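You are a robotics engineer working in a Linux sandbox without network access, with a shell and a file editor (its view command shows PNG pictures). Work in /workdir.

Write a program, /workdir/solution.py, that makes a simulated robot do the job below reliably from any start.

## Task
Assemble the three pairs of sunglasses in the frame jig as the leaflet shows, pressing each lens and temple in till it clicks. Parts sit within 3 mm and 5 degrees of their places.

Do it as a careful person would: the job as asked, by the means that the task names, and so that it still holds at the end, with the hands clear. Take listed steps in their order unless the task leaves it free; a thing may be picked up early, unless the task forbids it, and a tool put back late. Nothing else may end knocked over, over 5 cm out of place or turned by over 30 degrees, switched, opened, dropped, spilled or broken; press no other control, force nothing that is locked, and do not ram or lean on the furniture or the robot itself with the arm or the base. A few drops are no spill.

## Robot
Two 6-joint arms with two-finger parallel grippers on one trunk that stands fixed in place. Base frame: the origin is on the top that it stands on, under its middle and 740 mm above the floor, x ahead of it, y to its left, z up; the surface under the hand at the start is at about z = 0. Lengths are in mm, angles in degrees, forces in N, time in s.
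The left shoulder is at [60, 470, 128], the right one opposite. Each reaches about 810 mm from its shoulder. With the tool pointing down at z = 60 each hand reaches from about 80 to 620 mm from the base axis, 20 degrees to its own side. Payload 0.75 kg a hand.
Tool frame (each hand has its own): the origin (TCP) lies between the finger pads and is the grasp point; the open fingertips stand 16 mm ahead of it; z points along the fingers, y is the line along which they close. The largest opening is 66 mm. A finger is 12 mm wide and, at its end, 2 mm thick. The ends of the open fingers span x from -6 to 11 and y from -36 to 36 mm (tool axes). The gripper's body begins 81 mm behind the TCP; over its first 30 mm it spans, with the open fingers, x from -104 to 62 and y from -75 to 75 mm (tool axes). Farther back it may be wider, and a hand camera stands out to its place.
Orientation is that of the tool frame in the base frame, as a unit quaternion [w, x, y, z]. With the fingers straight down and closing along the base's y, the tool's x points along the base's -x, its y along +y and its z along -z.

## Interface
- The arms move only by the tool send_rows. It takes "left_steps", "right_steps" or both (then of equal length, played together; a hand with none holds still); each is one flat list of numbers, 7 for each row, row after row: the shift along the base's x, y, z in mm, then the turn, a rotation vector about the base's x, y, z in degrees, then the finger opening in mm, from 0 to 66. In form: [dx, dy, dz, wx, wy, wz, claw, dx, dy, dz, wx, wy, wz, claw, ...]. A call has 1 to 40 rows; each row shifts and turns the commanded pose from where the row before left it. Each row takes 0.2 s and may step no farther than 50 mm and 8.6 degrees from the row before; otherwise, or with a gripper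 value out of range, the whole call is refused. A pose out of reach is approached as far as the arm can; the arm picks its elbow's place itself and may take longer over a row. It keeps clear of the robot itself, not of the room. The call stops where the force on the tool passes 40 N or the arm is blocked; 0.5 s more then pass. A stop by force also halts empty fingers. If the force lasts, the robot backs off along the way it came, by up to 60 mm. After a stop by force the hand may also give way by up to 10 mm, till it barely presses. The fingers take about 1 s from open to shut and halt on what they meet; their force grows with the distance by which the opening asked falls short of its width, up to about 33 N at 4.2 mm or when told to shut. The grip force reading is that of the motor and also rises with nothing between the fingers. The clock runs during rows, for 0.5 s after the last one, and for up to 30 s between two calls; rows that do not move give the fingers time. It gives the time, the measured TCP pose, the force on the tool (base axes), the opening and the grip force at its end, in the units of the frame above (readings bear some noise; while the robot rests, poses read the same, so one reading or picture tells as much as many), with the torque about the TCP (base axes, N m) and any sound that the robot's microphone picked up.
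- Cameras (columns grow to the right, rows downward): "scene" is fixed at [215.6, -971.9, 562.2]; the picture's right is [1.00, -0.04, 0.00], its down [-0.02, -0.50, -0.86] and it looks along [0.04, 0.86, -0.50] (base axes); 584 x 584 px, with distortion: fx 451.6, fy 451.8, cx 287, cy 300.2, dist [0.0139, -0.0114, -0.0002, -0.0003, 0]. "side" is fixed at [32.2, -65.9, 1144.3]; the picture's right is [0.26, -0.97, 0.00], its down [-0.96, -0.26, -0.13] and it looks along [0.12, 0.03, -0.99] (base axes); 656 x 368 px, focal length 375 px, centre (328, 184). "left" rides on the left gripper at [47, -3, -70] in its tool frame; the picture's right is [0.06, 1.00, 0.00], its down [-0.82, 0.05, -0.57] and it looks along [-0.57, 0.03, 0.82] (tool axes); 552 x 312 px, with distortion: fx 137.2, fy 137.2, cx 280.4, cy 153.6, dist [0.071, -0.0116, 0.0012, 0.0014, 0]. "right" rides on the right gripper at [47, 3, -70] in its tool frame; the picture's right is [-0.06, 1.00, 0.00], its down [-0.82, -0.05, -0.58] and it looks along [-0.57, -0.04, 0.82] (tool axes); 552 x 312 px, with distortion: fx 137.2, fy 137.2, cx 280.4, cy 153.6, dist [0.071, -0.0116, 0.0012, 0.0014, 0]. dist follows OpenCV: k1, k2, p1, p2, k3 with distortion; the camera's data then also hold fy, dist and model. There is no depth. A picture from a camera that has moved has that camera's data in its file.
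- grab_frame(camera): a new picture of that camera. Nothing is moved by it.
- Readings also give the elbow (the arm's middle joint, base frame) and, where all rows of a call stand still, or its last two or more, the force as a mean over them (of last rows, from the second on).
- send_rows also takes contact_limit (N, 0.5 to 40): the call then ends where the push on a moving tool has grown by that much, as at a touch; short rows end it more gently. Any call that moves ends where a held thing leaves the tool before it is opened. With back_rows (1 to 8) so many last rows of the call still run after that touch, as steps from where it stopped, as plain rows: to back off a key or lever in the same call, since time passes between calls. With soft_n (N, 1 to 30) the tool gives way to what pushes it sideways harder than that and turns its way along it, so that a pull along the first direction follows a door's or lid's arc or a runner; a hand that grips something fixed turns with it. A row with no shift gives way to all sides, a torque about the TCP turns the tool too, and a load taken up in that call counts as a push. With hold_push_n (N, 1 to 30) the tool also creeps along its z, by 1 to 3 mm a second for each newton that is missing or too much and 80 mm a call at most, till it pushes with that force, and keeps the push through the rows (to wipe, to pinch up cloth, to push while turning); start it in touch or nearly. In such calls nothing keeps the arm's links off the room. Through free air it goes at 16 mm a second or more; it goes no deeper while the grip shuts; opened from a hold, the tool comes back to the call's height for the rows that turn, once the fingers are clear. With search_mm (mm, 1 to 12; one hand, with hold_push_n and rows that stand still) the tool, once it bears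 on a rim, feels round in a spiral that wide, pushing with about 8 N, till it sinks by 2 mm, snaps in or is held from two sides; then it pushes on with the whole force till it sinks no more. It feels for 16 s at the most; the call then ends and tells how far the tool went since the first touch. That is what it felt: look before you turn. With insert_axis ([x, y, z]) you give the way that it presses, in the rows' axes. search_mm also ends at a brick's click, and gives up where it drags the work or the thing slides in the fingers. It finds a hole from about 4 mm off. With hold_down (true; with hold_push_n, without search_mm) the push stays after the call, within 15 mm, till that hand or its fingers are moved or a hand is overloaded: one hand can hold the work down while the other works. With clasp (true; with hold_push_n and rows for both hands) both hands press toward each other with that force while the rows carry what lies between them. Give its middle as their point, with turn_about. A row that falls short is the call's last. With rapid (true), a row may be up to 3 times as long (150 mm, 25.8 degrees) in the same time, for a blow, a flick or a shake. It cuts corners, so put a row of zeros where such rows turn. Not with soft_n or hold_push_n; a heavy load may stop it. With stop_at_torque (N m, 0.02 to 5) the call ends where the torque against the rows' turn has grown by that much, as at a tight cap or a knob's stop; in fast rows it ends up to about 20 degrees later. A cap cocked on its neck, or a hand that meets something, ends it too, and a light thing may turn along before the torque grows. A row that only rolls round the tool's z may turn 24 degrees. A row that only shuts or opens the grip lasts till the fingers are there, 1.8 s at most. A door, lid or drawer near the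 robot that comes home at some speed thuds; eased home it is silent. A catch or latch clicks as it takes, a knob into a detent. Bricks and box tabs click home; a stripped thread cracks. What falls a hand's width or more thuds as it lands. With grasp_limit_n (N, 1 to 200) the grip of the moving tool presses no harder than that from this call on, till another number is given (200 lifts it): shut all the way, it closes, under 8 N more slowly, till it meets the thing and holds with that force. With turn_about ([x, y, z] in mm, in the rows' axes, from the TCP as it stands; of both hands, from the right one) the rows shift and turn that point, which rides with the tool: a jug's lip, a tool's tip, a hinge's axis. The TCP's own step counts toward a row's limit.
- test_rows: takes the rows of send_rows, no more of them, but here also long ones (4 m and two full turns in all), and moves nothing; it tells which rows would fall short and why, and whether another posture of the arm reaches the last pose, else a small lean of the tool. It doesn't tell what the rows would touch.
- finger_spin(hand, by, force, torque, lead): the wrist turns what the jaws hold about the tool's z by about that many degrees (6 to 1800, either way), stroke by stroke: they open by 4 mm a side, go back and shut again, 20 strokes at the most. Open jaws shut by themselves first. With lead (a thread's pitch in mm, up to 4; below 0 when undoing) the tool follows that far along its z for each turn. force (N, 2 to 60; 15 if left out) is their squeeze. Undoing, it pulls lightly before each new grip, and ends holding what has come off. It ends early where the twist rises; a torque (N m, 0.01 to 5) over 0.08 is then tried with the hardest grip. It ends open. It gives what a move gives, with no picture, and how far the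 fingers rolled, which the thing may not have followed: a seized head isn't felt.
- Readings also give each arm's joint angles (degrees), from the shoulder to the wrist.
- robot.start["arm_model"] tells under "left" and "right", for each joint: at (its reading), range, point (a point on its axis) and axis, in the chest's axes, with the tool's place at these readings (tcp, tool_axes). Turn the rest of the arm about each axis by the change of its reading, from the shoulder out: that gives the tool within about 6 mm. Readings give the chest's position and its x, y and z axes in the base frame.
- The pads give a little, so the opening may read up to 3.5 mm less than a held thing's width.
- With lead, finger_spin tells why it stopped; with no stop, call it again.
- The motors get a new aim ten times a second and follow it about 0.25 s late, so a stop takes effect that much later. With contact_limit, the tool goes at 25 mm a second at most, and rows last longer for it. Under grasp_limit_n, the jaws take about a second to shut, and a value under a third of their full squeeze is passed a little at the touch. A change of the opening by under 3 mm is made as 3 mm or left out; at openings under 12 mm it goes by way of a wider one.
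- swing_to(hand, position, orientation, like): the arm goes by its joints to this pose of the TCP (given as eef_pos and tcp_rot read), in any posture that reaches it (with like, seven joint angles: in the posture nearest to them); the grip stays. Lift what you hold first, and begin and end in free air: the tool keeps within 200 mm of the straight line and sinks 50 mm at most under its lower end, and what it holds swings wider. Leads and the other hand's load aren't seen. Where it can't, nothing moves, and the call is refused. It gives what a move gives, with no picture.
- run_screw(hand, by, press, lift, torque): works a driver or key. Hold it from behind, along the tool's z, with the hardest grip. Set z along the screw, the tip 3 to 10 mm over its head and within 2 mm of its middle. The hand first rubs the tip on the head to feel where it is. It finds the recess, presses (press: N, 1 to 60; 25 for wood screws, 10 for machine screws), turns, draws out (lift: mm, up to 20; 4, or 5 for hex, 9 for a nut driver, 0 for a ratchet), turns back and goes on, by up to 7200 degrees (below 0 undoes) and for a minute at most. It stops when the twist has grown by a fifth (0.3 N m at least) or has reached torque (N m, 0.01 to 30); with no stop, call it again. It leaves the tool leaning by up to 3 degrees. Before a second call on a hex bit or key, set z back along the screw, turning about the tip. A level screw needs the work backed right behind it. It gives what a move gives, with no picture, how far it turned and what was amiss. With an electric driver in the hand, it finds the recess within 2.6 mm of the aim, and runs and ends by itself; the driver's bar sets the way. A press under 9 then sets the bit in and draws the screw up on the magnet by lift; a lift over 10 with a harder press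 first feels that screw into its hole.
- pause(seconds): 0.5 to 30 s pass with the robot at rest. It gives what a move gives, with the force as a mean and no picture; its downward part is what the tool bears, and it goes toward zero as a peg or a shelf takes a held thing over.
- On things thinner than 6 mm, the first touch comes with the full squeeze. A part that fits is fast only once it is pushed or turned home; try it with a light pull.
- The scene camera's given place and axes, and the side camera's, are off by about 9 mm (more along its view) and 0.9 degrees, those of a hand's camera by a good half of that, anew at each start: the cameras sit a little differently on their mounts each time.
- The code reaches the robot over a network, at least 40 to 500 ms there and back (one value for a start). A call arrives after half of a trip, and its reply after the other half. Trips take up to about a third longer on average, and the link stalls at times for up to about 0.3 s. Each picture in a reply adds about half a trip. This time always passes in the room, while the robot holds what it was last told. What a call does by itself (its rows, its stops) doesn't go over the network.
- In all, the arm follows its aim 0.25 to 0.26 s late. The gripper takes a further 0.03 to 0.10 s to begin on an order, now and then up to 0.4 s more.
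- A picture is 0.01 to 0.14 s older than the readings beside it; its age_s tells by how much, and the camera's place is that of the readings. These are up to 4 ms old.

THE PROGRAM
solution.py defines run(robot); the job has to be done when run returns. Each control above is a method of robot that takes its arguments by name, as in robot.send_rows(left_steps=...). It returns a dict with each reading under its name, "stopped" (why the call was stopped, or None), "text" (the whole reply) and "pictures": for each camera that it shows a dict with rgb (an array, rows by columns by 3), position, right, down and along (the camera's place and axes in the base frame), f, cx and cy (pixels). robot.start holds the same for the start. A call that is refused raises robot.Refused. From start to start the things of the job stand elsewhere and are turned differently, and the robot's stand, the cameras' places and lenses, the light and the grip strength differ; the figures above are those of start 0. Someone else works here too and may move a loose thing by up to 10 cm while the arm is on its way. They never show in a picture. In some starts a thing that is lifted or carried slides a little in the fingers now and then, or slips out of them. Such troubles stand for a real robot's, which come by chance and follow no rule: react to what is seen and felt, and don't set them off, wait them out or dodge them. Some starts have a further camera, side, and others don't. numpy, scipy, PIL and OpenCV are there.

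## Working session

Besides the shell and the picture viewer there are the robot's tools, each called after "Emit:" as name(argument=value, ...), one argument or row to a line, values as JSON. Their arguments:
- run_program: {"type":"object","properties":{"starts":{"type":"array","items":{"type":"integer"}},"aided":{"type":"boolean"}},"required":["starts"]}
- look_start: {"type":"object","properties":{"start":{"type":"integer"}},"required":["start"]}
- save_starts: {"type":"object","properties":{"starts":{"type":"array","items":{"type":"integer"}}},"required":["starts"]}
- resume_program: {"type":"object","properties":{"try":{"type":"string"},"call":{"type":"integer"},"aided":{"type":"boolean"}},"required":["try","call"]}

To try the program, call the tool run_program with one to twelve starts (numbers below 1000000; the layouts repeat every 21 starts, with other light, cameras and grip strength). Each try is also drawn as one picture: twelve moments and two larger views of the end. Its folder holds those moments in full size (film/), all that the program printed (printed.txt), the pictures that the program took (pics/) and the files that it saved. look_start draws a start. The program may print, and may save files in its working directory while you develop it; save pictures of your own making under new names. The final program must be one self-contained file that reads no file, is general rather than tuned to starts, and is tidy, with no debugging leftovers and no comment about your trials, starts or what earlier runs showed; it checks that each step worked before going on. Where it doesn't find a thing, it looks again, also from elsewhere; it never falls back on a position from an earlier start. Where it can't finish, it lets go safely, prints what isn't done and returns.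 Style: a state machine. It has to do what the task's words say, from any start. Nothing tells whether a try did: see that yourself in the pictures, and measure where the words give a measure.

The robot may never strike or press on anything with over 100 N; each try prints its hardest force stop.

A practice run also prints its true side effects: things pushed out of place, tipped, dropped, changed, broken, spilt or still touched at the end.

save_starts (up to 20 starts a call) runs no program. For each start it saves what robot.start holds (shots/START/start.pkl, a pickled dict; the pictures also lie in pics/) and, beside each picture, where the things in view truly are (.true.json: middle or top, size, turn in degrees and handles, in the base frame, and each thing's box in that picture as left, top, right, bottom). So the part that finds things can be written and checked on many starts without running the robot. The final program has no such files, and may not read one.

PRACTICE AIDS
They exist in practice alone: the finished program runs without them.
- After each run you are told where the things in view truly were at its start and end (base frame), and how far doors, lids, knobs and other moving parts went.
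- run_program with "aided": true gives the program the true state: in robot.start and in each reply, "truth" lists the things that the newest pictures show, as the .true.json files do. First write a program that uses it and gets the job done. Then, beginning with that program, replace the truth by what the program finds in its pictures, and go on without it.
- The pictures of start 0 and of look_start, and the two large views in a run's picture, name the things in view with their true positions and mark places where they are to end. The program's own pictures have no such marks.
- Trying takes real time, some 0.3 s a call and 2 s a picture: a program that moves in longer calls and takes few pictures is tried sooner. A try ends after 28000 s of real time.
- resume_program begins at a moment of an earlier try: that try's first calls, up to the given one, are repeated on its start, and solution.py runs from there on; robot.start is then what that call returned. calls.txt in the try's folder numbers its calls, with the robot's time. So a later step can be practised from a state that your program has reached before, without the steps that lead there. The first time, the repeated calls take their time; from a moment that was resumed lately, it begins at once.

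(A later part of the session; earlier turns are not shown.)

```bash
cd /workdir; cat src/g_finding.py src/h_handling.py; cat p10.py
```

```text
# ---------------------------------------------------------------- finding the fixtures and the parts

WORKPLACE = (-330, 340), (-580, 470)
FIXTURES = {"rest": (REST, 1), "tray": (TRAY, -1), "holder": (HOLDER, -1)}


def blend(chart, shots, height, images):
    """Mean of the images' values at the cells, near cameras counting more; 0 where none sees the cell."""
    total, weights = 0, 1e-3
    for shot, image in zip(shots, images):
        values, seen = chart.view(shot, height, image)
        weight = seen * (300 / norm(chart.points(height) - shot.pose[:3, 3])) ** 6
        total, weights = total + weight * values, weights + weight
    return total / weights


def covered(points, pose, corners, margin):
    """Whether points lie over a box, seen from above."""
    local = carry(inverse(pose), points)[..., :2]
    return ((local > corners[:, :2].min(0) - margin) & (local < corners[:, :2].max(0) + margin)).all(-1)


def find_fixtures(shots):
    """The leaflet, the front rest, the lens tray and the temple holder, as far as they are seen."""
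    chart, pale = Chart(*WORKPLACE, 3.0), [np.float32(paleness(shot.rgb)) for shot in shots]
    cells = chart.points(0)
    taken = covered(cells, np.eye(4), JIG_PLATE, 2)
    points, weights = edge_stamp(LEAFLET[0] * [2, 1, 1], 12)
    foot = points[:, 0] < 30
    score, yaw = chart.sweep([blend(chart, shots, 0, pale) * ~taken], [(points[foot], weights[foot])], np.arange(-20, 21))
    _, pose = chart.peaks(np.where(cells[..., 0] > JIG_PLATE[:, 0].max(), score, -1), yaw, 1, 30)[0]
    found = {"leaflet": (pose @ ry(LEAFLET_LEAN), LEAFLET)}
    taken |= covered(cells, pose, LEAFLET[0] * [9, 1.1, 1], 2)
    for name, (pieces, side) in FIXTURES.items():
        layer = np.where(taken, -1, blend(chart, shots, pieces[0][:, 2].max(), pale))
        score, yaw = chart.sweep([layer], [edge_stamp(pieces[0], 9)], np.arange(-90, 90, 2))
        score, pose = chart.peaks(np.where(side * cells[..., 1] > 0, score, -1), yaw, 1, 30)[0]
        if score > 0.4:
            found[name] = fit_fixture(pieces, shots, pose).pose, pieces
            taken |= covered(cells, found[name][0], pieces[0], 2)
    return found


def fit_fixture(pieces, shots, pose):
    plate = Model(pieces[:1], "pale", spacing=6.0)
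    return fit(lambda at, reach: [group for shot in shots for group in plate.observe(shot, at, reach)],
               pose, information(10, 10, 0.01, 0.01, 0.01, 5), (4, 3, 2, 1))


def darkness(shot, distance, width=20.0):
    """How much darker, or less green, each pixel is than the ground within some width around it."""
    rgb = cv2.GaussianBlur(shot.rgb, None, 0.6)
    kernel = cv2.getStructuringElement(cv2.MORPH_ELLIPSE, (2 * int(width * shot.focal[0] / distance / 2) + 3,) * 2)
    light, green = rgb[..., 1].copy(), greenness(rgb)
    ground_light, ground_green = (cv2.morphologyEx(image, cv2.MORPH_CLOSE, kernel) for image in (light, green))
    darker = 1.5 * (1 - light / (ground_light + 1)) * ~is_mat(rgb)
    faded = 1.2 * (1 - green / np.maximum(ground_green, 1)) * (ground_green > 0.12 * ground_light + 4)
    return np.float32(np.clip(np.maximum(darker, faded), 0, 1))


def showing(shots, points, count=4):
    """The pictures that show most of the points from near by."""
    worth = [shot.sees(shot.pixels(points)).mean() / norm(points.mean(0) - shot.pose[:3, 3]) for shot in shots]
    return [shots[k] for k in np.argsort(worth)[::-1][:count] if worth[k] > 0.35 * max(worth)]


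def seek(part, shots, pose, spreads, floor=None, rounds=9):
    """Coarse pose at which a part's middle line runs on dark things, by a narrowing random search."""
    random, middle = np.random.default_rng(0), carry(pose, part.spine).mean(0)
    arms = carry(pose, part.spine) - middle
    images = [darkness(shot, norm(middle - shot.pose[:3, 3])) for shot in shots]
    scales = [shot.focal[0] / norm(middle - shot.pose[:3, 3]) for shot in shots]
    mean, covariance = np.zeros(6), np.diag(np.square(spreads))
    for blur in np.geomspace(4.0, 1.5, rounds):
        steps = random.multivariate_normal(mean, covariance, 500)
        points = arms @ Rotation.from_rotvec(steps[:, 3:], degrees=True).as_matrix().transpose(0, 2, 1) + (middle + steps[:, :3])[:, None]
        total, count = 0, 1.0
        for shot, image, scale in zip(shots, images, scales):
            pixels = shot.pixels(points)
            seen = shot.sees(pixels)
            total = total + (shot.sample(pixels, cv2.GaussianBlur(image, None, blur * scale)) * seen).sum(1)
            count = count + seen.sum(1)
        score = total / count - 0.002 * norm(steps / spreads) ** 2
        if floor is not None:
            score -= 0.01 * np.abs((points[..., 2] - floor(points)).min(1) - 2.5)
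        best = steps[np.argsort(-score)[:40]]
        mean, covariance = best.mean(0), np.cov((best - mean).T, ddof=0) * 1.2 + np.outer(best.mean(0) - mean, best.mean(0) - mean)
    return shift(*middle) @ nudged(np.eye(4), mean) @ shift(*-middle) @ pose, float(np.median(np.sort(total / count)[-40:]))


def fit_part(part, shots, pose, prior, widths=(4, 2.5, 1.5, 1, 0.7)):
    return fit(lambda at, reach: [g for shot in shots for g in part.model.observe(shot, at, reach)], pose, prior, widths)


def lying(side, face):
    """Pose of a temple that lies along x on level ground; face is 1 where its left face is underneath."""
    return shift(-70, 0, 2.5) @ ry(90) @ rz(-90 * face) @ rz(-15 * side)


def tints(part, shots, pose):
    """Colours along a part's middle line."""
    points = carry(pose, part.spine[part.spine[:, 2] > 16] if part.kind == "temple" else part.spine)
    pixels = [shot.pixels(points) for shot in shots]
    return np.concatenate([shot.sample(where[None])[0][shot.sees(where)] for shot, where in zip(shots, pixels)])


def spot_parts(shots, floor, kinds=("front", "temple")):
    """Everything in the pictures that looks like a front or a temple, the likeliest first."""
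    chart, images = Chart(*WORKPLACE, 2.0), [darkness(shot, 300) for shot in shots]
    heights = (3, 12, 22, 36)
    ground = floor(chart.points(0))
    layers = [cv2.GaussianBlur(blend(chart, shots, height, images), None, 0.8) * (ground < 60) for height in heights]
    shapes = [(Part("front", None), np.eye(4), 8), (Part("temple", None, -1), lying(-1, 1), 12), (Part("temple", None, -1), lying(-1, -1), 12)]
    spotted = []
    for shape, rest, count in shapes:
        if shape.kind not in kinds:
            continue
        points = carry(rest, shape.spine)[:, :2]
        peaks = [(score, shift(z=height - 3) @ pose) for height, layer in zip(heights, layers)
                 for score, pose in chart.peaks(*chart.sweep([layer], [(points, 1 / len(points))], np.arange(0, 360, 5)), count, 14)]
        tried = []
        for score, pose in sorted(peaks, key=lambda peak: -peak[0]):
            if score < 0.25 or any(norm(difference(pose, other) * [1, 1, 0, 0, 0, 1]) < 20 for other in tried):
                continue
            tried.append(pose)
            near = showing(shots, carry(pose @ rest, shape.spine))
            coarse, dark = seek(shape, near, pose @ rest, np.array([6, 6, 8, 8, 8, 5.0]), floor)
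            found = fit_part(shape, near, coarse, information(4, 4, 4, 5, 5, 5), (1.5, 1, 0.7))
            part = Part(shape.kind, None, shape.side, found.pose)
            part.score, part.dark, part.peak, part.tints = found.score, dark, score, tints(shape, near, found.pose)
            spotted.append(part)
    distinct = []
    for part in sorted(spotted, key=lambda part: -part.score * part.dark):
        if overlap(part, distinct) < 0.45:
            distinct.append(part)
    return distinct


def overlap(part, others):
    """Share of a part that lies where others lie, seen from above."""
    if not others:
        return 0.0
    tree = cKDTree(np.concatenate([carry(other.pose, other.spine) for other in others]) * [1, 1, 0.3])
    return np.mean(tree.query(carry(part.pose, part.spine) * [1, 1, 0.3])[0] < 6)
# ---------------------------------------------------------------- looking closely, picking up and setting down

def survey(room, arm, turn=0.0):
    """Pictures of the arm's side of the workplace from above."""
    shots, arm.claw = [], OPEN
    for k, y in enumerate((40, 180, 320) if arm.sign > 0 else (-80, -210, -340, -470)):
        for x in (-110, 110)[::(-1) ** k]:
            poses = [viewpoint((x, y, 0), 280, -arm.sign * (90 - turn), tilt) for tilt in (0, 10, 20, 30, 40)]
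            q = next((q for q in map(arm.joints, poses) if q is not None), None)
            if q is not None:
                room.go(arm, q)
                shots.append(arm.look())
    return shots


def sights(room, arm, points, distance, count):
    """Joints for some free views of points, from directions well apart."""
    middle, floor, gauge = points.mean(0), room.relief(), room.gauge(arm)
    along = heading(np.linalg.svd((points - middle)[:, :2], full_matrices=False)[2][0])
    camera, options = arm.foresee(np.eye(4)), []
    for yaw, tilt, farther in itertools.product((90, 60, 120, -90, -60, -120), (-25, 0, 20, 38, 52), (1, 1.35)):
        tool = viewpoint(middle, distance * farther, along + yaw, tilt)
        q = arm.joints(tool)
        if q is None:
            continue
        camera.pose = tool @ arm.camera
        rays = points + np.linspace(0.12, 0.9, 10)[:, None, None] * (camera.pose[:3, 3] - points)
        shown = np.mean(camera.sees(camera.pixels(points)) & (rays[..., 2] > floor(rays)).all(0))
        if shown > 0.5 and gauge(arm.body(q)).min() > 16:
            options.append((q, unit(camera.pose[:3, 3] - middle), 3 * shown - 2 * farther))
    chosen = []
    while options and len(chosen) < count:
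        last = chosen[-1][0] if chosen else arm.q
        worth = [value - effort(last, q) / 300 + 2 * min([norm(way - other[1]) for other in chosen] + [0.8 if chosen else 0.5 * way[2]])
                 for q, way, value in options]
        chosen.append(options.pop(int(np.argmax(worth))))
    return [q for q, _, _ in chosen]


def close_ups(room, arm, points, distance, count):
    shots = []
    for q in sights(room, arm, points, distance, count):
        room.go(arm, q)
        shots.append(arm.look())
    return shots


def pinch(point, yaw, tilt):
    """Tool pose with the lowest corners of the fingertips level with a point, and the pads beside it."""
    rise = 5 * abs(np.sin(np.radians(tilt)))
    return shift(*point) @ shift(z=rise) @ rz(yaw) @ DOWN @ ry(-tilt) @ shift(-PAD_MIDDLE, 0, -FINGERTIP)


def temple_grip(height, slant, face=1, depth=1.6):
    """Tool pose in a temple's frame: across its width, pointing by the slant towards its plug."""
    return shift(z=height) @ rz(90 * face) @ ry(-90) @ pinch((0, 0, -depth), 0, -slant)


def raised(pose, height):
    return shift(z=height) @ pose
def run(robot):
  robot=Spy(robot)
  try:
    L,R=Arm(robot,'left'),Arm(robot,'right'); room=Room([L,R])
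    for a in (R,L):
        a.anchor()
        if a.pose[2,3]<200: a.travel([a.reach(raised(a.pose,200-a.pose[2,3]))])
    room.park(R); calibrate(room,L); shots=survey(room,L); room.park(L); R.mount=L.mount; calibrate(room,R); shots+=survey(room,R)
    print('survey',[s.n for s in shots],time.process_time())
    room.fixtures.update(find_fixtures(shots)); P=spot_parts(shots,room.relief()); print('cpu',time.process_time())
    P=[p for p in P if p.pose[1,3]>-570]
    for p in P: print('cand',p.kind,p.pose[:3,3],p.score,p.dark,np.median(p.tints,0))
    room.parts=sorted([p for p in P if p.kind=='front'],key=lambda p:-p.score*p.dark)[:3]+sorted([p for p in P if p.kind=='temple'],key=lambda p:-p.score)[:6]
    snapshot(robot,room)
    for arm in (R,L):
        for k,p in sorted(enumerate(room.parts),key=lambda kp:kp[1].pose[1,3]):
            if (p.kind=='temple' or p.pose[1,3]<-30)==(arm is R):
                try: print('part',k,[s.n for s in close_ups(room,arm,carry(p.pose,p.spine),115 if p.kind=='temple' else 130,4 if p.kind=='temple' else 2)])
                except Setback as e: print('setback',k,e)
        if arm is R:
            print('tray',[s.n for s in close_ups(room,R,carry(room.fixtures['tray'][0],POSTS+[0,0,24]),170,2)])
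        room.park(arm)
    snapshot(robot,room)
  except Exception: print(traceback.format_exc())
  finally: dump()
```

```bash
cd /workdir; cat p_common.py p_exp.py p_ins.py; cat lib.py harness.py mk.py
```

```text
def snapshot(robot,obj,name='snap'):
    pickle.dump(dict(n=robot.n,obj=to_plain(obj)),open(f'{name}_{robot.n}.pkl','wb'))
def to_plain(o,memo=None):
    memo={} if memo is None else memo
    if id(o) in memo: return memo[id(o)]
    if isinstance(o,Spy): return '<robot>'
    if isinstance(o,np.ndarray) and o.ndim==3 and o.shape[2]==3 and o.shape[1]>500: return {'<rgb>':o.astype(np.uint8)}
    if type(o).__name__ in globals() and hasattr(o,'__dict__') and not callable(o):
        d=memo[id(o)]={'<class>':type(o).__name__}
        for k,v in o.__dict__.items(): d[k]=to_plain({a:b for a,b in v.items() if a!='pictures'} if k=='reply' else v,memo)
        return d
    if isinstance(o,list): return [to_plain(v,memo) for v in o]
    if isinstance(o,tuple): return tuple(to_plain(v,memo) for v in o)
    if isinstance(o,dict): return {k:to_plain(v,memo) for k,v in o.items()}
    return o
def from_plain(o,robot,memo=None):
    memo={} if memo is None else memo
    if id(o) in memo: return memo[id(o)]
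    if isinstance(o,str) and o=='<robot>': return robot
    if isinstance(o,dict) and '<rgb>' in o: return np.float32(o['<rgb>'])
    if isinstance(o,dict) and '<class>' in o:
        c=globals()[o['<class>']]; x=memo[id(o)]=c.__new__(c)
        for k,v in o.items():
            if k!='<class>': setattr(x,k,from_plain(v,robot,memo))
        return x
    if isinstance(o,list): return [from_plain(v,robot,memo) for v in o]
    if isinstance(o,tuple): return tuple(from_plain(v,robot,memo) for v in o)
    if isinstance(o,dict): return {k:from_plain(v,robot,memo) for k,v in o.items()}
    return o
def restore(robot,path):
    d=pickle.load(open('/workdir/runs/'+path,'rb')); robot.n=d['n']; room=from_plain(d['obj'],robot)
    for a in room.arms:
        if a.friction.state.ndim==2: a.friction=Friction()
    room.arms[0].other,room.arms[1].other=room.arms[::-1]
    for p in room.parts: p.set_side(p.side)
    return room
def start_up(robot):
    L,R=Arm(robot,'left'),Arm(robot,'right'); room=Room([L,R])
    for a in (R,L):
        a.anchor()
        if a.pose[2,3]<200: a.travel([room.lifted(a,a.q,200-a.pose[2,3])])
    room.park(R); calibrate(room,L); shots=survey(room,L); room.park(L); R.mount=L.mount; calibrate(room,R); shots+=survey(room,R)
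    room.fixtures.update(find_fixtures(shots)); P=spot_parts(shots,room.relief())
    room.parts=[p for p in P if p.kind=='front'][:3]+sorted([p for p in P if p.kind=='temple'],key=lambda p:-p.score)[:6]
    for p in room.parts:
        r,g,b=np.median(p.tints,0); p.colour='black' if r<1.06*g else 'red' if r>1.62*g else 'brown'; print(p,p.pose[:3,3],p.score)
    return room,L,R
def other(room,arm): return room.arms[1-room.arms.index(arm)]
def inspect(room,arm,part,count=2,d=130):
    arm.claw=OPEN; room.park(other(room,arm))
    shots=close_ups(room,arm,carry(part.pose,part.spine),d,count)
    coarse=part.pose if part.kind=='lens' else seek(part,shots,part.pose,np.array([3,3,3,4,4,3.]))[0]
    f=fit_part(part,shots,coarse,information(4,4,4,5,5,5) if part.kind!='lens' else information(4,4,1,.5,.5,4),(3,2,1,.7))
    print('inspect',part,[s.n for s in shots],f.score,f.count,difference(f.pose,part.pose),'->',difference(f.pose,np.eye(4)),np.median(tints(part,shots,f.pose),0)); part.pose=f.pose; return f
def grip_ok(room,arm,pose,grip,opening,skip):
    g=room.gauge(arm,skip); worst=99
    for h in (0,12,30):
        q=arm.joints(raised(pose@grip,h))
        if q is None: return -99
        tips=carry(raised(pose@grip,h+1),finger_skin(opening)); worst=min(worst,g(tips).min(),g(arm.bulk(q)).min()-8)
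    return worst
def pick(room,arm,part,grip,opening,touch=False):
    arm.claw=opening; room.go(arm,raised(part.pose@grip,28),[other(room,arm)]); shot=arm.look()
    f=fit_part(part,[shot],part.pose,information(1.5,1.5,.7,1,1,1),(3,2,1,.7)); print('hover',shot.n,f.score,f.count,difference(f.pose,part.pose)); part.pose=f.pose
    goal=part.pose@grip; arm.glide(raised(goal,8)); m=arm.settle(raised(goal,8),tolerance=.8,steps=3)
    arm.glide(goal,4,force=np.array([0,0,-3.]) if touch else None); m0=difference(goal,arm.pose)
    if not touch: m=arm.settle(goal,tolerance=.5,steps=5)
    print('down',m0,m); arm.set_claw(0,7); arm.load,arm.grip=part,inverse(part.pose)@arm.pose; print('shut',arm.opening,arm.reply[arm.side+'_gripper_force'],difference(arm.grip,grip))
    arm.glide(raised(arm.pose,30),8); in_hand(arm)
def in_hand(arm):
    part=arm.load; shot=arm.look(); was=shot.tool@inverse(arm.grip)
    f=fit_part(part,[shot],was,information(1.5,1.5,1.5,3,3,3),(6,4,2,1,.7)); print('in hand',shot.n,f.score,f.count,arm.opening,difference(inverse(shot.tool)@f.pose,inverse(arm.grip)),'sd',np.sqrt(np.diag(np.linalg.inv(f.certainty+1e-6*np.eye(6)))))
    arm.grip=inverse(f.pose)@shot.tool; return shot
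def jig_error(room,arm,shot):
    bare=copy.copy(shot); bare.free=shot.free.copy()
    for p in room.parts:
        bare.free&=1-shot.cover(p.model.pieces,shot.tool@inverse(arm.grip) if p is arm.load else p.pose,2)
    f=fit(lambda T,r:JIG.observe(bare,T,r),np.eye(4),information(1.5,1.5,1.5,.3,.3,.3),(2,1,.7)); print('jig',f.score,f.count,difference(f.pose,np.eye(4))); return f.pose
def place_front(room,arm,part,off=(0,0,0)):
    target=shift(STATIONS[part.colour],0,JIG_TOP)
    room.go(arm,raised(target@arm.grip,30)); shot=in_hand(arm); goal=shift(*off)@jig_error(room,arm,shot)@target@arm.grip; mid=inverse(arm.grip)[:3,3]
    arm.glide(raised(goal,10)); m=arm.settle(raised(goal,10),mid,.5,6); arm.glide(goal,3,force=np.array([0,0,-4.])); print('front down',m,difference(arm.pose@inverse(arm.grip),target))
    arm.relax(); arm.set_claw(arm.opening+12,4); arm.load=None; part.pose=target; arm.glide(raised(arm.pose,25),8)
def do_front(room,part):
    target=shift(STATIONS[part.colour],0,JIG_TOP); L,R=room.arms
    inspect(room,L if part.pose[1,3]>-30 else R,part); opts=[]
    for arm,eye,yaw,tilt in itertools.product(room.arms,(1,-1),(90,-90),(0,12,24,34,-12)):
        grip=pinch((-.4,eye*EYE_CENTRE,.3),yaw,tilt); skip=[part,other(room,arm)]
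        a=grip_ok(room,arm,part.pose,grip,58,skip)
        if a>0: opts.append((min(a,2)+min(grip_ok(room,arm,target,grip,58,skip),1)*3-abs(tilt)/20,a,arm,grip,(eye,yaw,tilt)))
    s,a,arm,grip,tag=max(opts,key=lambda o:o[0]); print('grip',s,a,arm.side,tag)
    room.park(other(room,arm)); pick(room,arm,part,grip,58); place_front(room,arm,part); inspect(room,arm,part)
def lens_part(room,colour,side):
    row={'green':76,'grey':0,'orange':-76}[LENS_COLOURS[colour]]
    p=Part('lens',colour,side,room.fixtures['tray'][0]@shift(row+1,37*side,23.5)); room.parts.append(p); return p
def press(arm,top=36,step=4):
    base=arm.q+arm.friction.gap(arm.line(raised(arm.pose,-1),6)[1][-1]); P=arm.pose
    for F in range(step,top+1,step):
        aim=base+arm.strain(np.array([0,0,-F*1.])); ok=arm.play(arm.paced([aim,aim]))
        print('  F',F,difference(arm.pose,P),arm.reply[arm.side+'_force'],{k:v for k,v in arm.reply.items() if 'sound' in k or 'hear' in k})
        if 'click' in arm.reply['text'] or not ok: break
    arm.relax()
def do_lens(room,front,side,off,depth,tilt):
    R=room.arms[1]; part=lens_part(room,front.colour,side); inspect(room,R,part,2,120)
    grip=pinch((-1.2,0,depth),90,tilt); pick(room,R,part,grip,46)
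    target=front.pose@shift(0,side*EYE_CENTRE,RIM_TOP)
    room.go(R,raised(target@R.grip,30)); shot=R.look(); shot.free&=1-shot.cover(part.model.pieces,shot.tool@inverse(R.grip),3)
    f=fit_part(front,[shot],front.pose,information(1.5,1.5,.7,.3,.3,.5),(3,2,1,.7)); print('front',shot.n,f.score,f.count,difference(f.pose,front.pose))
    target=f.pose@shift(off[0],side*EYE_CENTRE+off[1],RIM_TOP); goal=target@R.grip; mid=inverse(R.grip)[:3,3]; up=1-min(depth,0)
    R.glide(raised(goal,up+4)); m=R.settle(raised(goal,up),mid,.4,12); print('settled',m); R.look()
    R.glide(raised(goal,-1),2,force=np.array([0,0,-3.])); print('down',difference(R.pose@inverse(R.grip),target)); R.look()
    R.relax(); R.set_claw(R.opening+8,4); R.load=None; R.glide(raised(R.pose,30),8); shot=R.look()
    part.pose=target; R.set_claw(0,5)
    P=pinch(target[:3,3]+[-1,0,2],90,tilt); R.glide(raised(P,4)); R.settle(raised(P,4),tolerance=1,steps=3); R.glide(raised(P,-3),2); print('tip',carry(R.pose,[PAD_MIDDLE,0,FINGERTIP])-target[:3,3]); press(R)
    R.glide(raised(R.pose,30),8); R.set_claw(OPEN,5); R.look(); part.pose=raised(target,-3)
def unpack(d):
    s=Shot.__new__(Shot); s.__dict__.update(d); s.rgb=s.rgb.astype(np.float32); return s
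def shot_at(run,n): return unpack(pickle.load(open(f'/workdir/runs/{run}/shot_{n}.pkl','rb'))['shot'])
def socket_pose(front,side): return front.pose@shift(SOCKET_MOUTH[0],side*SOCKET_MOUTH[1],SOCKET_MOUTH[2])
def measure_plug(R,front,side,shots,spread=1.5):
    part=R.load; was=R.pose@inverse(R.grip); fixed=[]; sc=[]
    for s in shots:
        b=copy.copy(s); b.free=s.free&(1-s.cover(part.model.pieces,was,2))
        g=fit_part(front,[b],front.pose,information(1.5,1.5,1.5,.4,.4,.4),(3,2,1,.7)); c=copy.copy(s); c.pose=front.pose@inverse(g.pose)@s.pose; fixed.append(c); sc.append(round(g.score,2))
    low=Model(part.model.pieces[2:])
    f=fit(lambda T,r:[g for s in fixed for g in low.observe(s,T,r)],was,information(*[spread]*3,*[spread]*2,2*spread),(4,2.5,1.5,1,.7) if spread>1 else (2,1,.7))
    print('plug',[s.n for s in shots],sc,f.score,'at',difference(f.pose,socket_pose(front,side)),'moved',difference(f.pose,was))
    R.grip=inverse(f.pose)@R.pose
def tip_slopes(arm,tip):
    return np.array([difference(arm.place(arm.q+.01*e)@shift(*tip),arm.pose@shift(*tip)) for e in np.eye(6)]).T*100
def align(arm,mouth,height,tol=.25,steps=10):
    tip=inverse(arm.grip)[:3,3]
    for step in range(steps+1):
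        J=tip_slopes(arm,tip); miss=difference(mouth,arm.pose@inverse(arm.grip))
        W=np.diag([1,1,.12,.15,.15,.15]); W[:2,2]=-J[:2,1]/J[2,1]
        e=W@miss; e[2]+=W[2,2]*height
        print('   align',e/np.diag(W),norm(e))
        if (norm(e[:2])<tol and norm(e)<2*tol) or step==steps: break
        turns=arm.worthwhile(W@J,e,tol); way,before=np.sign(turns),arm.q
        aim=arm.q+turns+arm.friction.gap(way)
        arm.drive([aim-[0,.45*(way[1] or 1),0,0,0,0],aim,aim]); moved=arm.q-before; print('      ',turns,moved)
        way=np.where(way==0,np.sign(moved)*(np.abs(moved)>.15),way); arm.friction.learn(way,arm.aim-arm.q,.1,.12)
def peck(arm,mouth,depth=2.5):
    where=lambda:difference(arm.pose@inverse(arm.grip),mouth)
    J=tip_slopes(arm,inverse(arm.grip)[:3,3]); per=1/J[2,1]; e2=np.eye(6)[1]
    q0=arm.q; z0=where()[2]; base=q0+arm.friction.gap(e2)
    for d in np.arange(z0-1,z0+depth+5,1.3):
        aim=base-e2*per*d; arm.drive([aim-e2*.4,aim,aim]); w=where(); print('   peck',round(d-z0,1),w,arm.q-q0,arm.reply['right_force'])
        if w[2]<-depth: return True
    return False
def shove(arm,mouth,top=36):
    base=arm.q+arm.friction.gap(arm.line(raised(arm.pose,-1),6)[1][-1]); z0=(arm.pose@inverse(arm.grip))[2,3]
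    for F in range(3,top+1,3):
        aim=base+arm.strain(np.array([0,0,-F*1.])); ok=arm.play(arm.paced([aim,aim,aim]))
        print('  F',F,difference(arm.pose@inverse(arm.grip),mouth),arm.reply[arm.side+'_force'],arm.opening,arm.reply.get('heard'))
        if arm.reply.get('heard') or not ok: break
    arm.relax()
import os,glob,pickle,time
os.environ.setdefault('OMP_NUM_THREADS','1'); os.environ.setdefault('OPENBLAS_NUM_THREADS','1')
_here=os.environ.get('SRC','/workdir/src')
for _f in sorted(glob.glob(_here+'/*.py')): exec(compile(open(_f).read(),_f,'exec'))
np.set_printoptions(precision=2,suppress=True,linewidth=200)
cv2.setNumThreads(1)
def load(run): return pickle.load(open(glob.glob(f'/workdir/runs/{run}/log.pkl')[0],'rb'))
def draw(shot,items,s=3,crop=None,gamma=0.8):
    """items: (pieces,pose) or points"""
    im=cv2.resize((255*(shot.rgb[...,::-1]/255)**gamma).astype(np.uint8),None,fx=s,fy=s,interpolation=cv2.INTER_CUBIC)
    C=[(0,255,255),(255,0,255),(255,255,0),(0,128,255),(255,255,255)]; allp=[]
    for k,it in enumerate(items):
        P=silhouette(shot,it[0],it[1],2.0)[0] if isinstance(it,tuple) else np.reshape(it,(-1,3))
        uv=(shot.pixels(P)+0.5)*s-0.5; allp.append(uv)
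        for u in uv:
            if np.abs(u).max()<1e4: cv2.circle(im,(int(u[0]*16),int(u[1]*16)),12,C[k%5],-1,cv2.LINE_AA,4)
    if crop:
        c=np.median(allp[0],0) if crop[0]<0 else None; w,h=abs(crop[0])*s,crop[1]*s
        if c is None: c=(allp[0].min(0)+allp[0].max(0))/2
        im=cv2.getRectSubPix(im,(int(w),int(h)),(float(np.round(c[0])),float(np.round(c[1]))))
    return im
from util import sheet,plot
def unpack(d):
    s=Shot.__new__(Shot); s.__dict__.update(d); s.rgb=s.rgb.astype(np.float32); return s
def shots(run):
    out=[]
    for e in load(run):
        if e['kind']=='shot': s=unpack(e['shot']); s.side=e['side']; s.truth=e['truth']; s.n=e['n']; out.append(s)
    return out
def ortho(shot,T,xs,ys,res=.15,gamma=.8,grid=10):
    """view of plane z=0 of frame T; x to the right, y up"""
    X,Y=np.meshgrid(np.arange(*xs,res),np.arange(ys[1],ys[0],-res)); P=carry(T,np.dstack([X,Y,0*X]))
    im=cv2.remap(shot.rgb,shot.pixels(P).astype(np.float32),None,cv2.INTER_CUBIC)
    im=np.ascontiguousarray((255*(np.clip(im[...,::-1],0,255)/255)**gamma).astype(np.uint8))
    if grid:
        for x in np.arange(np.ceil(xs[0]/grid)*grid,xs[1],grid):
            for y in np.arange(np.ceil(ys[0]/grid)*grid,ys[1],grid):
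                cv2.circle(im,(int((x-xs[0])/res),int((ys[1]-y)/res)),3 if x==0 or y==0 else 1,(0,255,255),-1)
    return im
def mounts(run): e=load(run)[-1]; return dict(left=e['mounts'][0],right=e['mounts'][1]),e['T']
class Spy: pass
exec(open('/workdir/p_common.py').read().split('def snapshot')[1].join(['def snapshot','']))
def snap(run,k=-1):
    f=sorted(glob.glob(f'/workdir/runs/{run}/snap_*.pkl'),key=lambda f:int(f.split('_')[-1][:-4]))[k]
    return from_plain(pickle.load(open(f,'rb'))['obj'],None)

def shot_at(run,n):
    d=pickle.load(open(glob.glob(f'/workdir/runs/{run}/shot_{n}.pkl')[0],'rb')); s=unpack(d['shot']); s.side=d['side']; s.truth=d['truth']; return s
def shot_ids(run): return sorted(int(f.split('_')[-1][:-4]) for f in glob.glob(f'/workdir/runs/{run}/shot_*.pkl'))
def label(im,t): return cv2.putText(np.ascontiguousarray(im),str(t),(5,22),0,.7,(0,255,255),2)
def show(ims,cols=2,out='v/a.png'):
    if os.path.exists(out): os.remove(out)
    sheet(ims,out,cols,1,False)
def pic(s,k=1.4,g=.75): return cv2.resize((255*(s.rgb[...,::-1]/255)**g).astype(np.uint8),None,fx=k,fy=k,interpolation=cv2.INTER_CUBIC)
"""dev only: logging wrapper; exec'd after the sources"""
import pickle,time,os,builtins,traceback
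np.set_printoptions(precision=2,suppress=True,linewidth=200)
cv2.setNumThreads(1)
LOG=[]; _dev=open('dev.txt','w',buffering=1); _spy=[None]
def print(*a,**k): builtins.print(f'[{_spy[0].n if _spy[0] else 0}]',*[round(float(x),2) if isinstance(x,float) else x for x in a],**k,file=_dev)
class Spy:
    def __init__(s,robot,n=0): s.r=robot; s.start=robot.start; s.Refused=robot.Refused; s.n=n; s.truth=robot.start.get('truth'); s.t=robot.start.get('t',0); _spy[0]=s
    def __getattr__(s,k):
        f=getattr(s.r,k)
        def g(**kw):
            r=f(**kw); s.n+=1; s.t=r.get('t',s.t)
            if r.get('truth'): s.truth=r['truth']
            if k!='grab_frame': LOG.append(dict(kind=k,n=s.n,kw=kw,r={a:b for a,b in r.items() if a!='pictures'}))
            extra=[l for l in r.get('text','').split('\n') if l and not l.startswith(('t:','left','right','chest','stops so far'))]
            if k!='grab_frame' and (r.get('stopped') or extra): print(f'   >> t={s.t}',r.get('stopped'),'|'.join(extra)[:400])
            return r
        return g
_look=Arm.look
def pack(s):
    d=dict(s.__dict__); d['rgb']=d['rgb'].astype(np.uint8); return d
def look(self,*a,**k):
    shot=_look(self,*a,**k); shot.n=self.robot.n
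    pickle.dump(dict(side=self.side,shot=pack(shot),truth=self.robot.truth),open(f'shot_{shot.n}.pkl','wb')); return shot
Arm.look=look
def dump():
    pickle.dump(LOG,open('log.pkl','wb')); print('cpu',time.process_time(),'t',_spy[0].t)
"""mk.py [probe.py]: dev build of solution.py; 'final' = sources only"""
import sys,glob
src='\n\n'.join(open(f).read() for f in sorted(glob.glob('/workdir/src/*.py')))
if sys.argv[1:]!=['final']:
    src+='\n\n'+open('/workdir/harness.py').read()
    for f in sys.argv[1:]: src+='\n\n'+open(f).read()
compile(src,'solution.py','exec'); open('/workdir/solution.py','w').write(src)
```

```bash
cd /workdir; for k in 0 2 4 6 1; do echo == $k; grep -v '^\[[0-9]*\] cand' runs/033_start$k/dev.txt | cut -c1-260; done
```

```text
== 0
[19] calibrated left 7 1.22 [ 0.   -0.09  0.64  2.53 -0.14 -0.56] [360.39  25.4   -0.43   0.     0.     0.64] [0.84, 0.89, 0.64, 0.7, 0.74, 0.82, 0.89]
[48] calibrated right 7 1.67 [ 0.   -0.26  0.64  2.35 -0.04 -1.08] [348.98  26.75  -2.08   0.     0.     0.38] [0.86, 0.89, 0.72, 0.83, 0.78, 0.85, 0.92]
[64] survey [21, 23, 25, 27, 29, 31, 50, 52, 54, 56, 58, 60, 62, 64] 5.61
[64] cpu 22.62
[69]    >> t=107.2 None the right wrist leant on something, up to 24 N
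[71]    >> t=109.1 None the right wrist leant on something, up to 21 N
[72] part 3 [66, 68, 70, 72]
[80] part 6 [74, 76, 78, 80]
[88] part 8 [82, 84, 86, 88]
[96] part 7 [90, 92, 94, 96]
[104] part 5 [98, 100, 102, 104]
[112] part 4 [106, 108, 110, 112]
[116] part 0 [114, 116]
[120] tray [118, 120]
[126] part 1 [124, 126]
[130] part 2 [128, 130]
[132] cpu 26.38 t 223.8
== 2
[19] calibrated left 7 0.91 [ 0.    0.25 -0.34 -0.02  1.4  -1.56] [352.75  19.15  -0.17   0.     0.    -0.11] [0.83, 0.88, 0.82, 0.82, 0.81, 0.86, 0.9]
[48] calibrated right 7 1.12 [ 0.   -0.05  0.21 -0.23  1.1   1.13] [351.99  20.07  -0.14   0.     0.    -0.1 ] [0.83, 0.93, 0.89, 0.87, 0.82, 0.93, 0.95]
[64] survey [21, 23, 25, 27, 29, 31, 50, 52, 54, 56, 58, 60, 62, 64] 5.21
[64] cpu 21.9
[72] part 7 [66, 68, 70, 72]
[80] part 6 [74, 76, 78, 80]
[88] part 4 [82, 84, 86, 88]
[89]    >> t=135.7 stopped in row 4 (right hand): the force on the tool passed its limit at 40 N (the readings are from after the stop); the commanded pose is now the measured one stopped in row 4 (right hand): the force on the tool passed its limit at 40 N (t
[89] setback 5 the right arm was stopped on its way
[93] part 0 [91, 93]
[101] part 3 [95, 97, 99, 101]
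[103] part 8 [103]
[107] tray [105, 107]
[113] part 1 [111, 113]
[117] part 2 [115, 117]
[119] cpu 25.38 t 190.7
== 4
[19] calibrated left 7 1.39 [ 0.   -0.42  0.15 -1.83 -2.07 -1.45] [358.06  16.21  -0.41   0.     0.    -0.27] [0.79, 0.86, 0.78, 0.86, 0.77, 0.82, 0.91]
[48] calibrated right 7 1.61 [ 0.    0.65 -0.37 -4.26 -0.44  1.97] [368.99  10.12  -0.42   0.     0.    -0.98] [0.77, 0.83, 0.73, 0.81, 0.76, 0.85, 0.9]
[64] survey [21, 23, 25, 27, 29, 31, 50, 52, 54, 56, 58, 60, 62, 64] 6.06
[64] cpu 22.47
[72] part 8 [66, 68, 70, 72]
[79]    >> t=120.2 None the right wrist leant on something, up to 10 N
[80] part 4 [74, 76, 78, 80]
[88] part 5 [82, 84, 86, 88]
[96] part 3 [90, 92, 94, 96]
[106] part 7 [98, 100, 103, 106]
[107]    >> t=158.8 stopped in row 8 (right hand): the force on the tool passed its limit at 58 N (the readings are from after the stop); the commanded pose is now the measured one stopped in row 8 (right hand): the force on the tool passed its limit at 58 N (
[107] setback 6 the right arm was stopped on its way
[111] tray [109, 111]
[117] part 0 [115, 117]
[121] part 2 [119, 121]
[125] part 1 [123, 125]
[127] cpu 26.61 t 190.9
== 6
[19] calibrated left 7 1.34 [ 0.    0.13  0.15  3.15 -0.41  1.35] [364.61  26.25   0.11   0.     0.     0.81] [0.78, 0.83, 0.79, 0.76, 0.73, 0.8, 0.82]
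[48] calibrated right 7 1.15 [ 0.    0.04  0.18 -3.48 -0.66 -3.18] [366.42  12.25  -0.5    0.     0.    -1.13] [0.78, 0.79, 0.77, 0.79, 0.72, 0.83, 0.84]
[64] survey [21, 23, 25, 27, 29, 31, 50, 52, 54, 56, 58, 60, 62, 64] 5.55
[64] cpu 22.26
[72] part 8 [66, 68, 70, 72]
[80] part 7 [74, 76, 78, 80]
[88] part 6 [82, 84, 86, 88]
[96] part 5 [90, 92, 94, 96]
[97]    >> t=167.5 stopped in row 9 (right hand): the force on the tool passed its limit at 50 N (the readings are from after the stop); the commanded pose is now the measured one stopped in row 9 (right hand): the force on the tool passed its limit at 50 N (t
[97] setback 4 the right arm was stopped on its way
[105] part 3 [99, 101, 103, 105]
[109] tray [107, 109]
[115] part 0 [113, 115]
[119] part 1 [117, 119]
[123] part 2 [121, 123]
[125] cpu 25.82 t 220.5
== 1
[19] calibrated left 7 1.13 [ 0.   -0.22 -0.41 -1.08 -0.57 -1.14] [359.02 -32.64   1.14   0.     0.     0.29] [0.84, 0.89, 0.81, 0.9, 0.82, 0.87, 0.91]
[48] calibrated right 7 1.1 [ 0.   -0.28 -0.05  0.74 -1.07 -0.32] [359.53 -28.69   0.19   0.     0.    -0.33] [0.83, 0.86, 0.83, 0.84, 0.82, 0.84, 0.9]
[64] survey [21, 23, 25, 27, 29, 31, 50, 52, 54, 56, 58, 60, 62, 64] 6.04
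[64] cpu 22.14
[72] part 8 [66, 68, 70, 72]
[80] part 4 [74, 76, 78, 80]
[85] setback 6 the right arm finds no free way
[85] setback 5 the right arm finds no free way
[85] setback 3 the right arm finds no free way
[85] setback 7 the right arm finds no free way
[85] Traceback (most recent call last):
  File "solution.py", line 1352, in run
    print('tray',[s.n for s in close_ups(room,R,carry(room.fixtures['tray'][0],POSTS+[0,0,24]),170,2)])
                               ~~~~~~~~~^^^^^^^^^^^^^^^^^^^^^^^^^^^^^^^^^^^^^^^^^^^^^^^^^^^^^^^^^^^^^
  File "solution.py", line 1245, in close_ups
    room.go(arm, q)
    ~~~~~~~^^^^^^^^
  File "solution.py", line 1040, in go
    arm.travel(self.route(arm, arm.reach(goal) if goal.ndim == 2 else goal, skip))
               ~~~~~~~~~~^^^^^^^^^^^^^^^^^^^^^^^^^^^^^^^^^^^^^^^^^^^^^^^^^^^^^^^^
  File "solution.py", line 1037, in route
    raise Setback(f"the {arm.side} arm finds no free way")
<run_path>.Setback: the right arm finds no free way

[85] cpu 24.89 t 142.6
```

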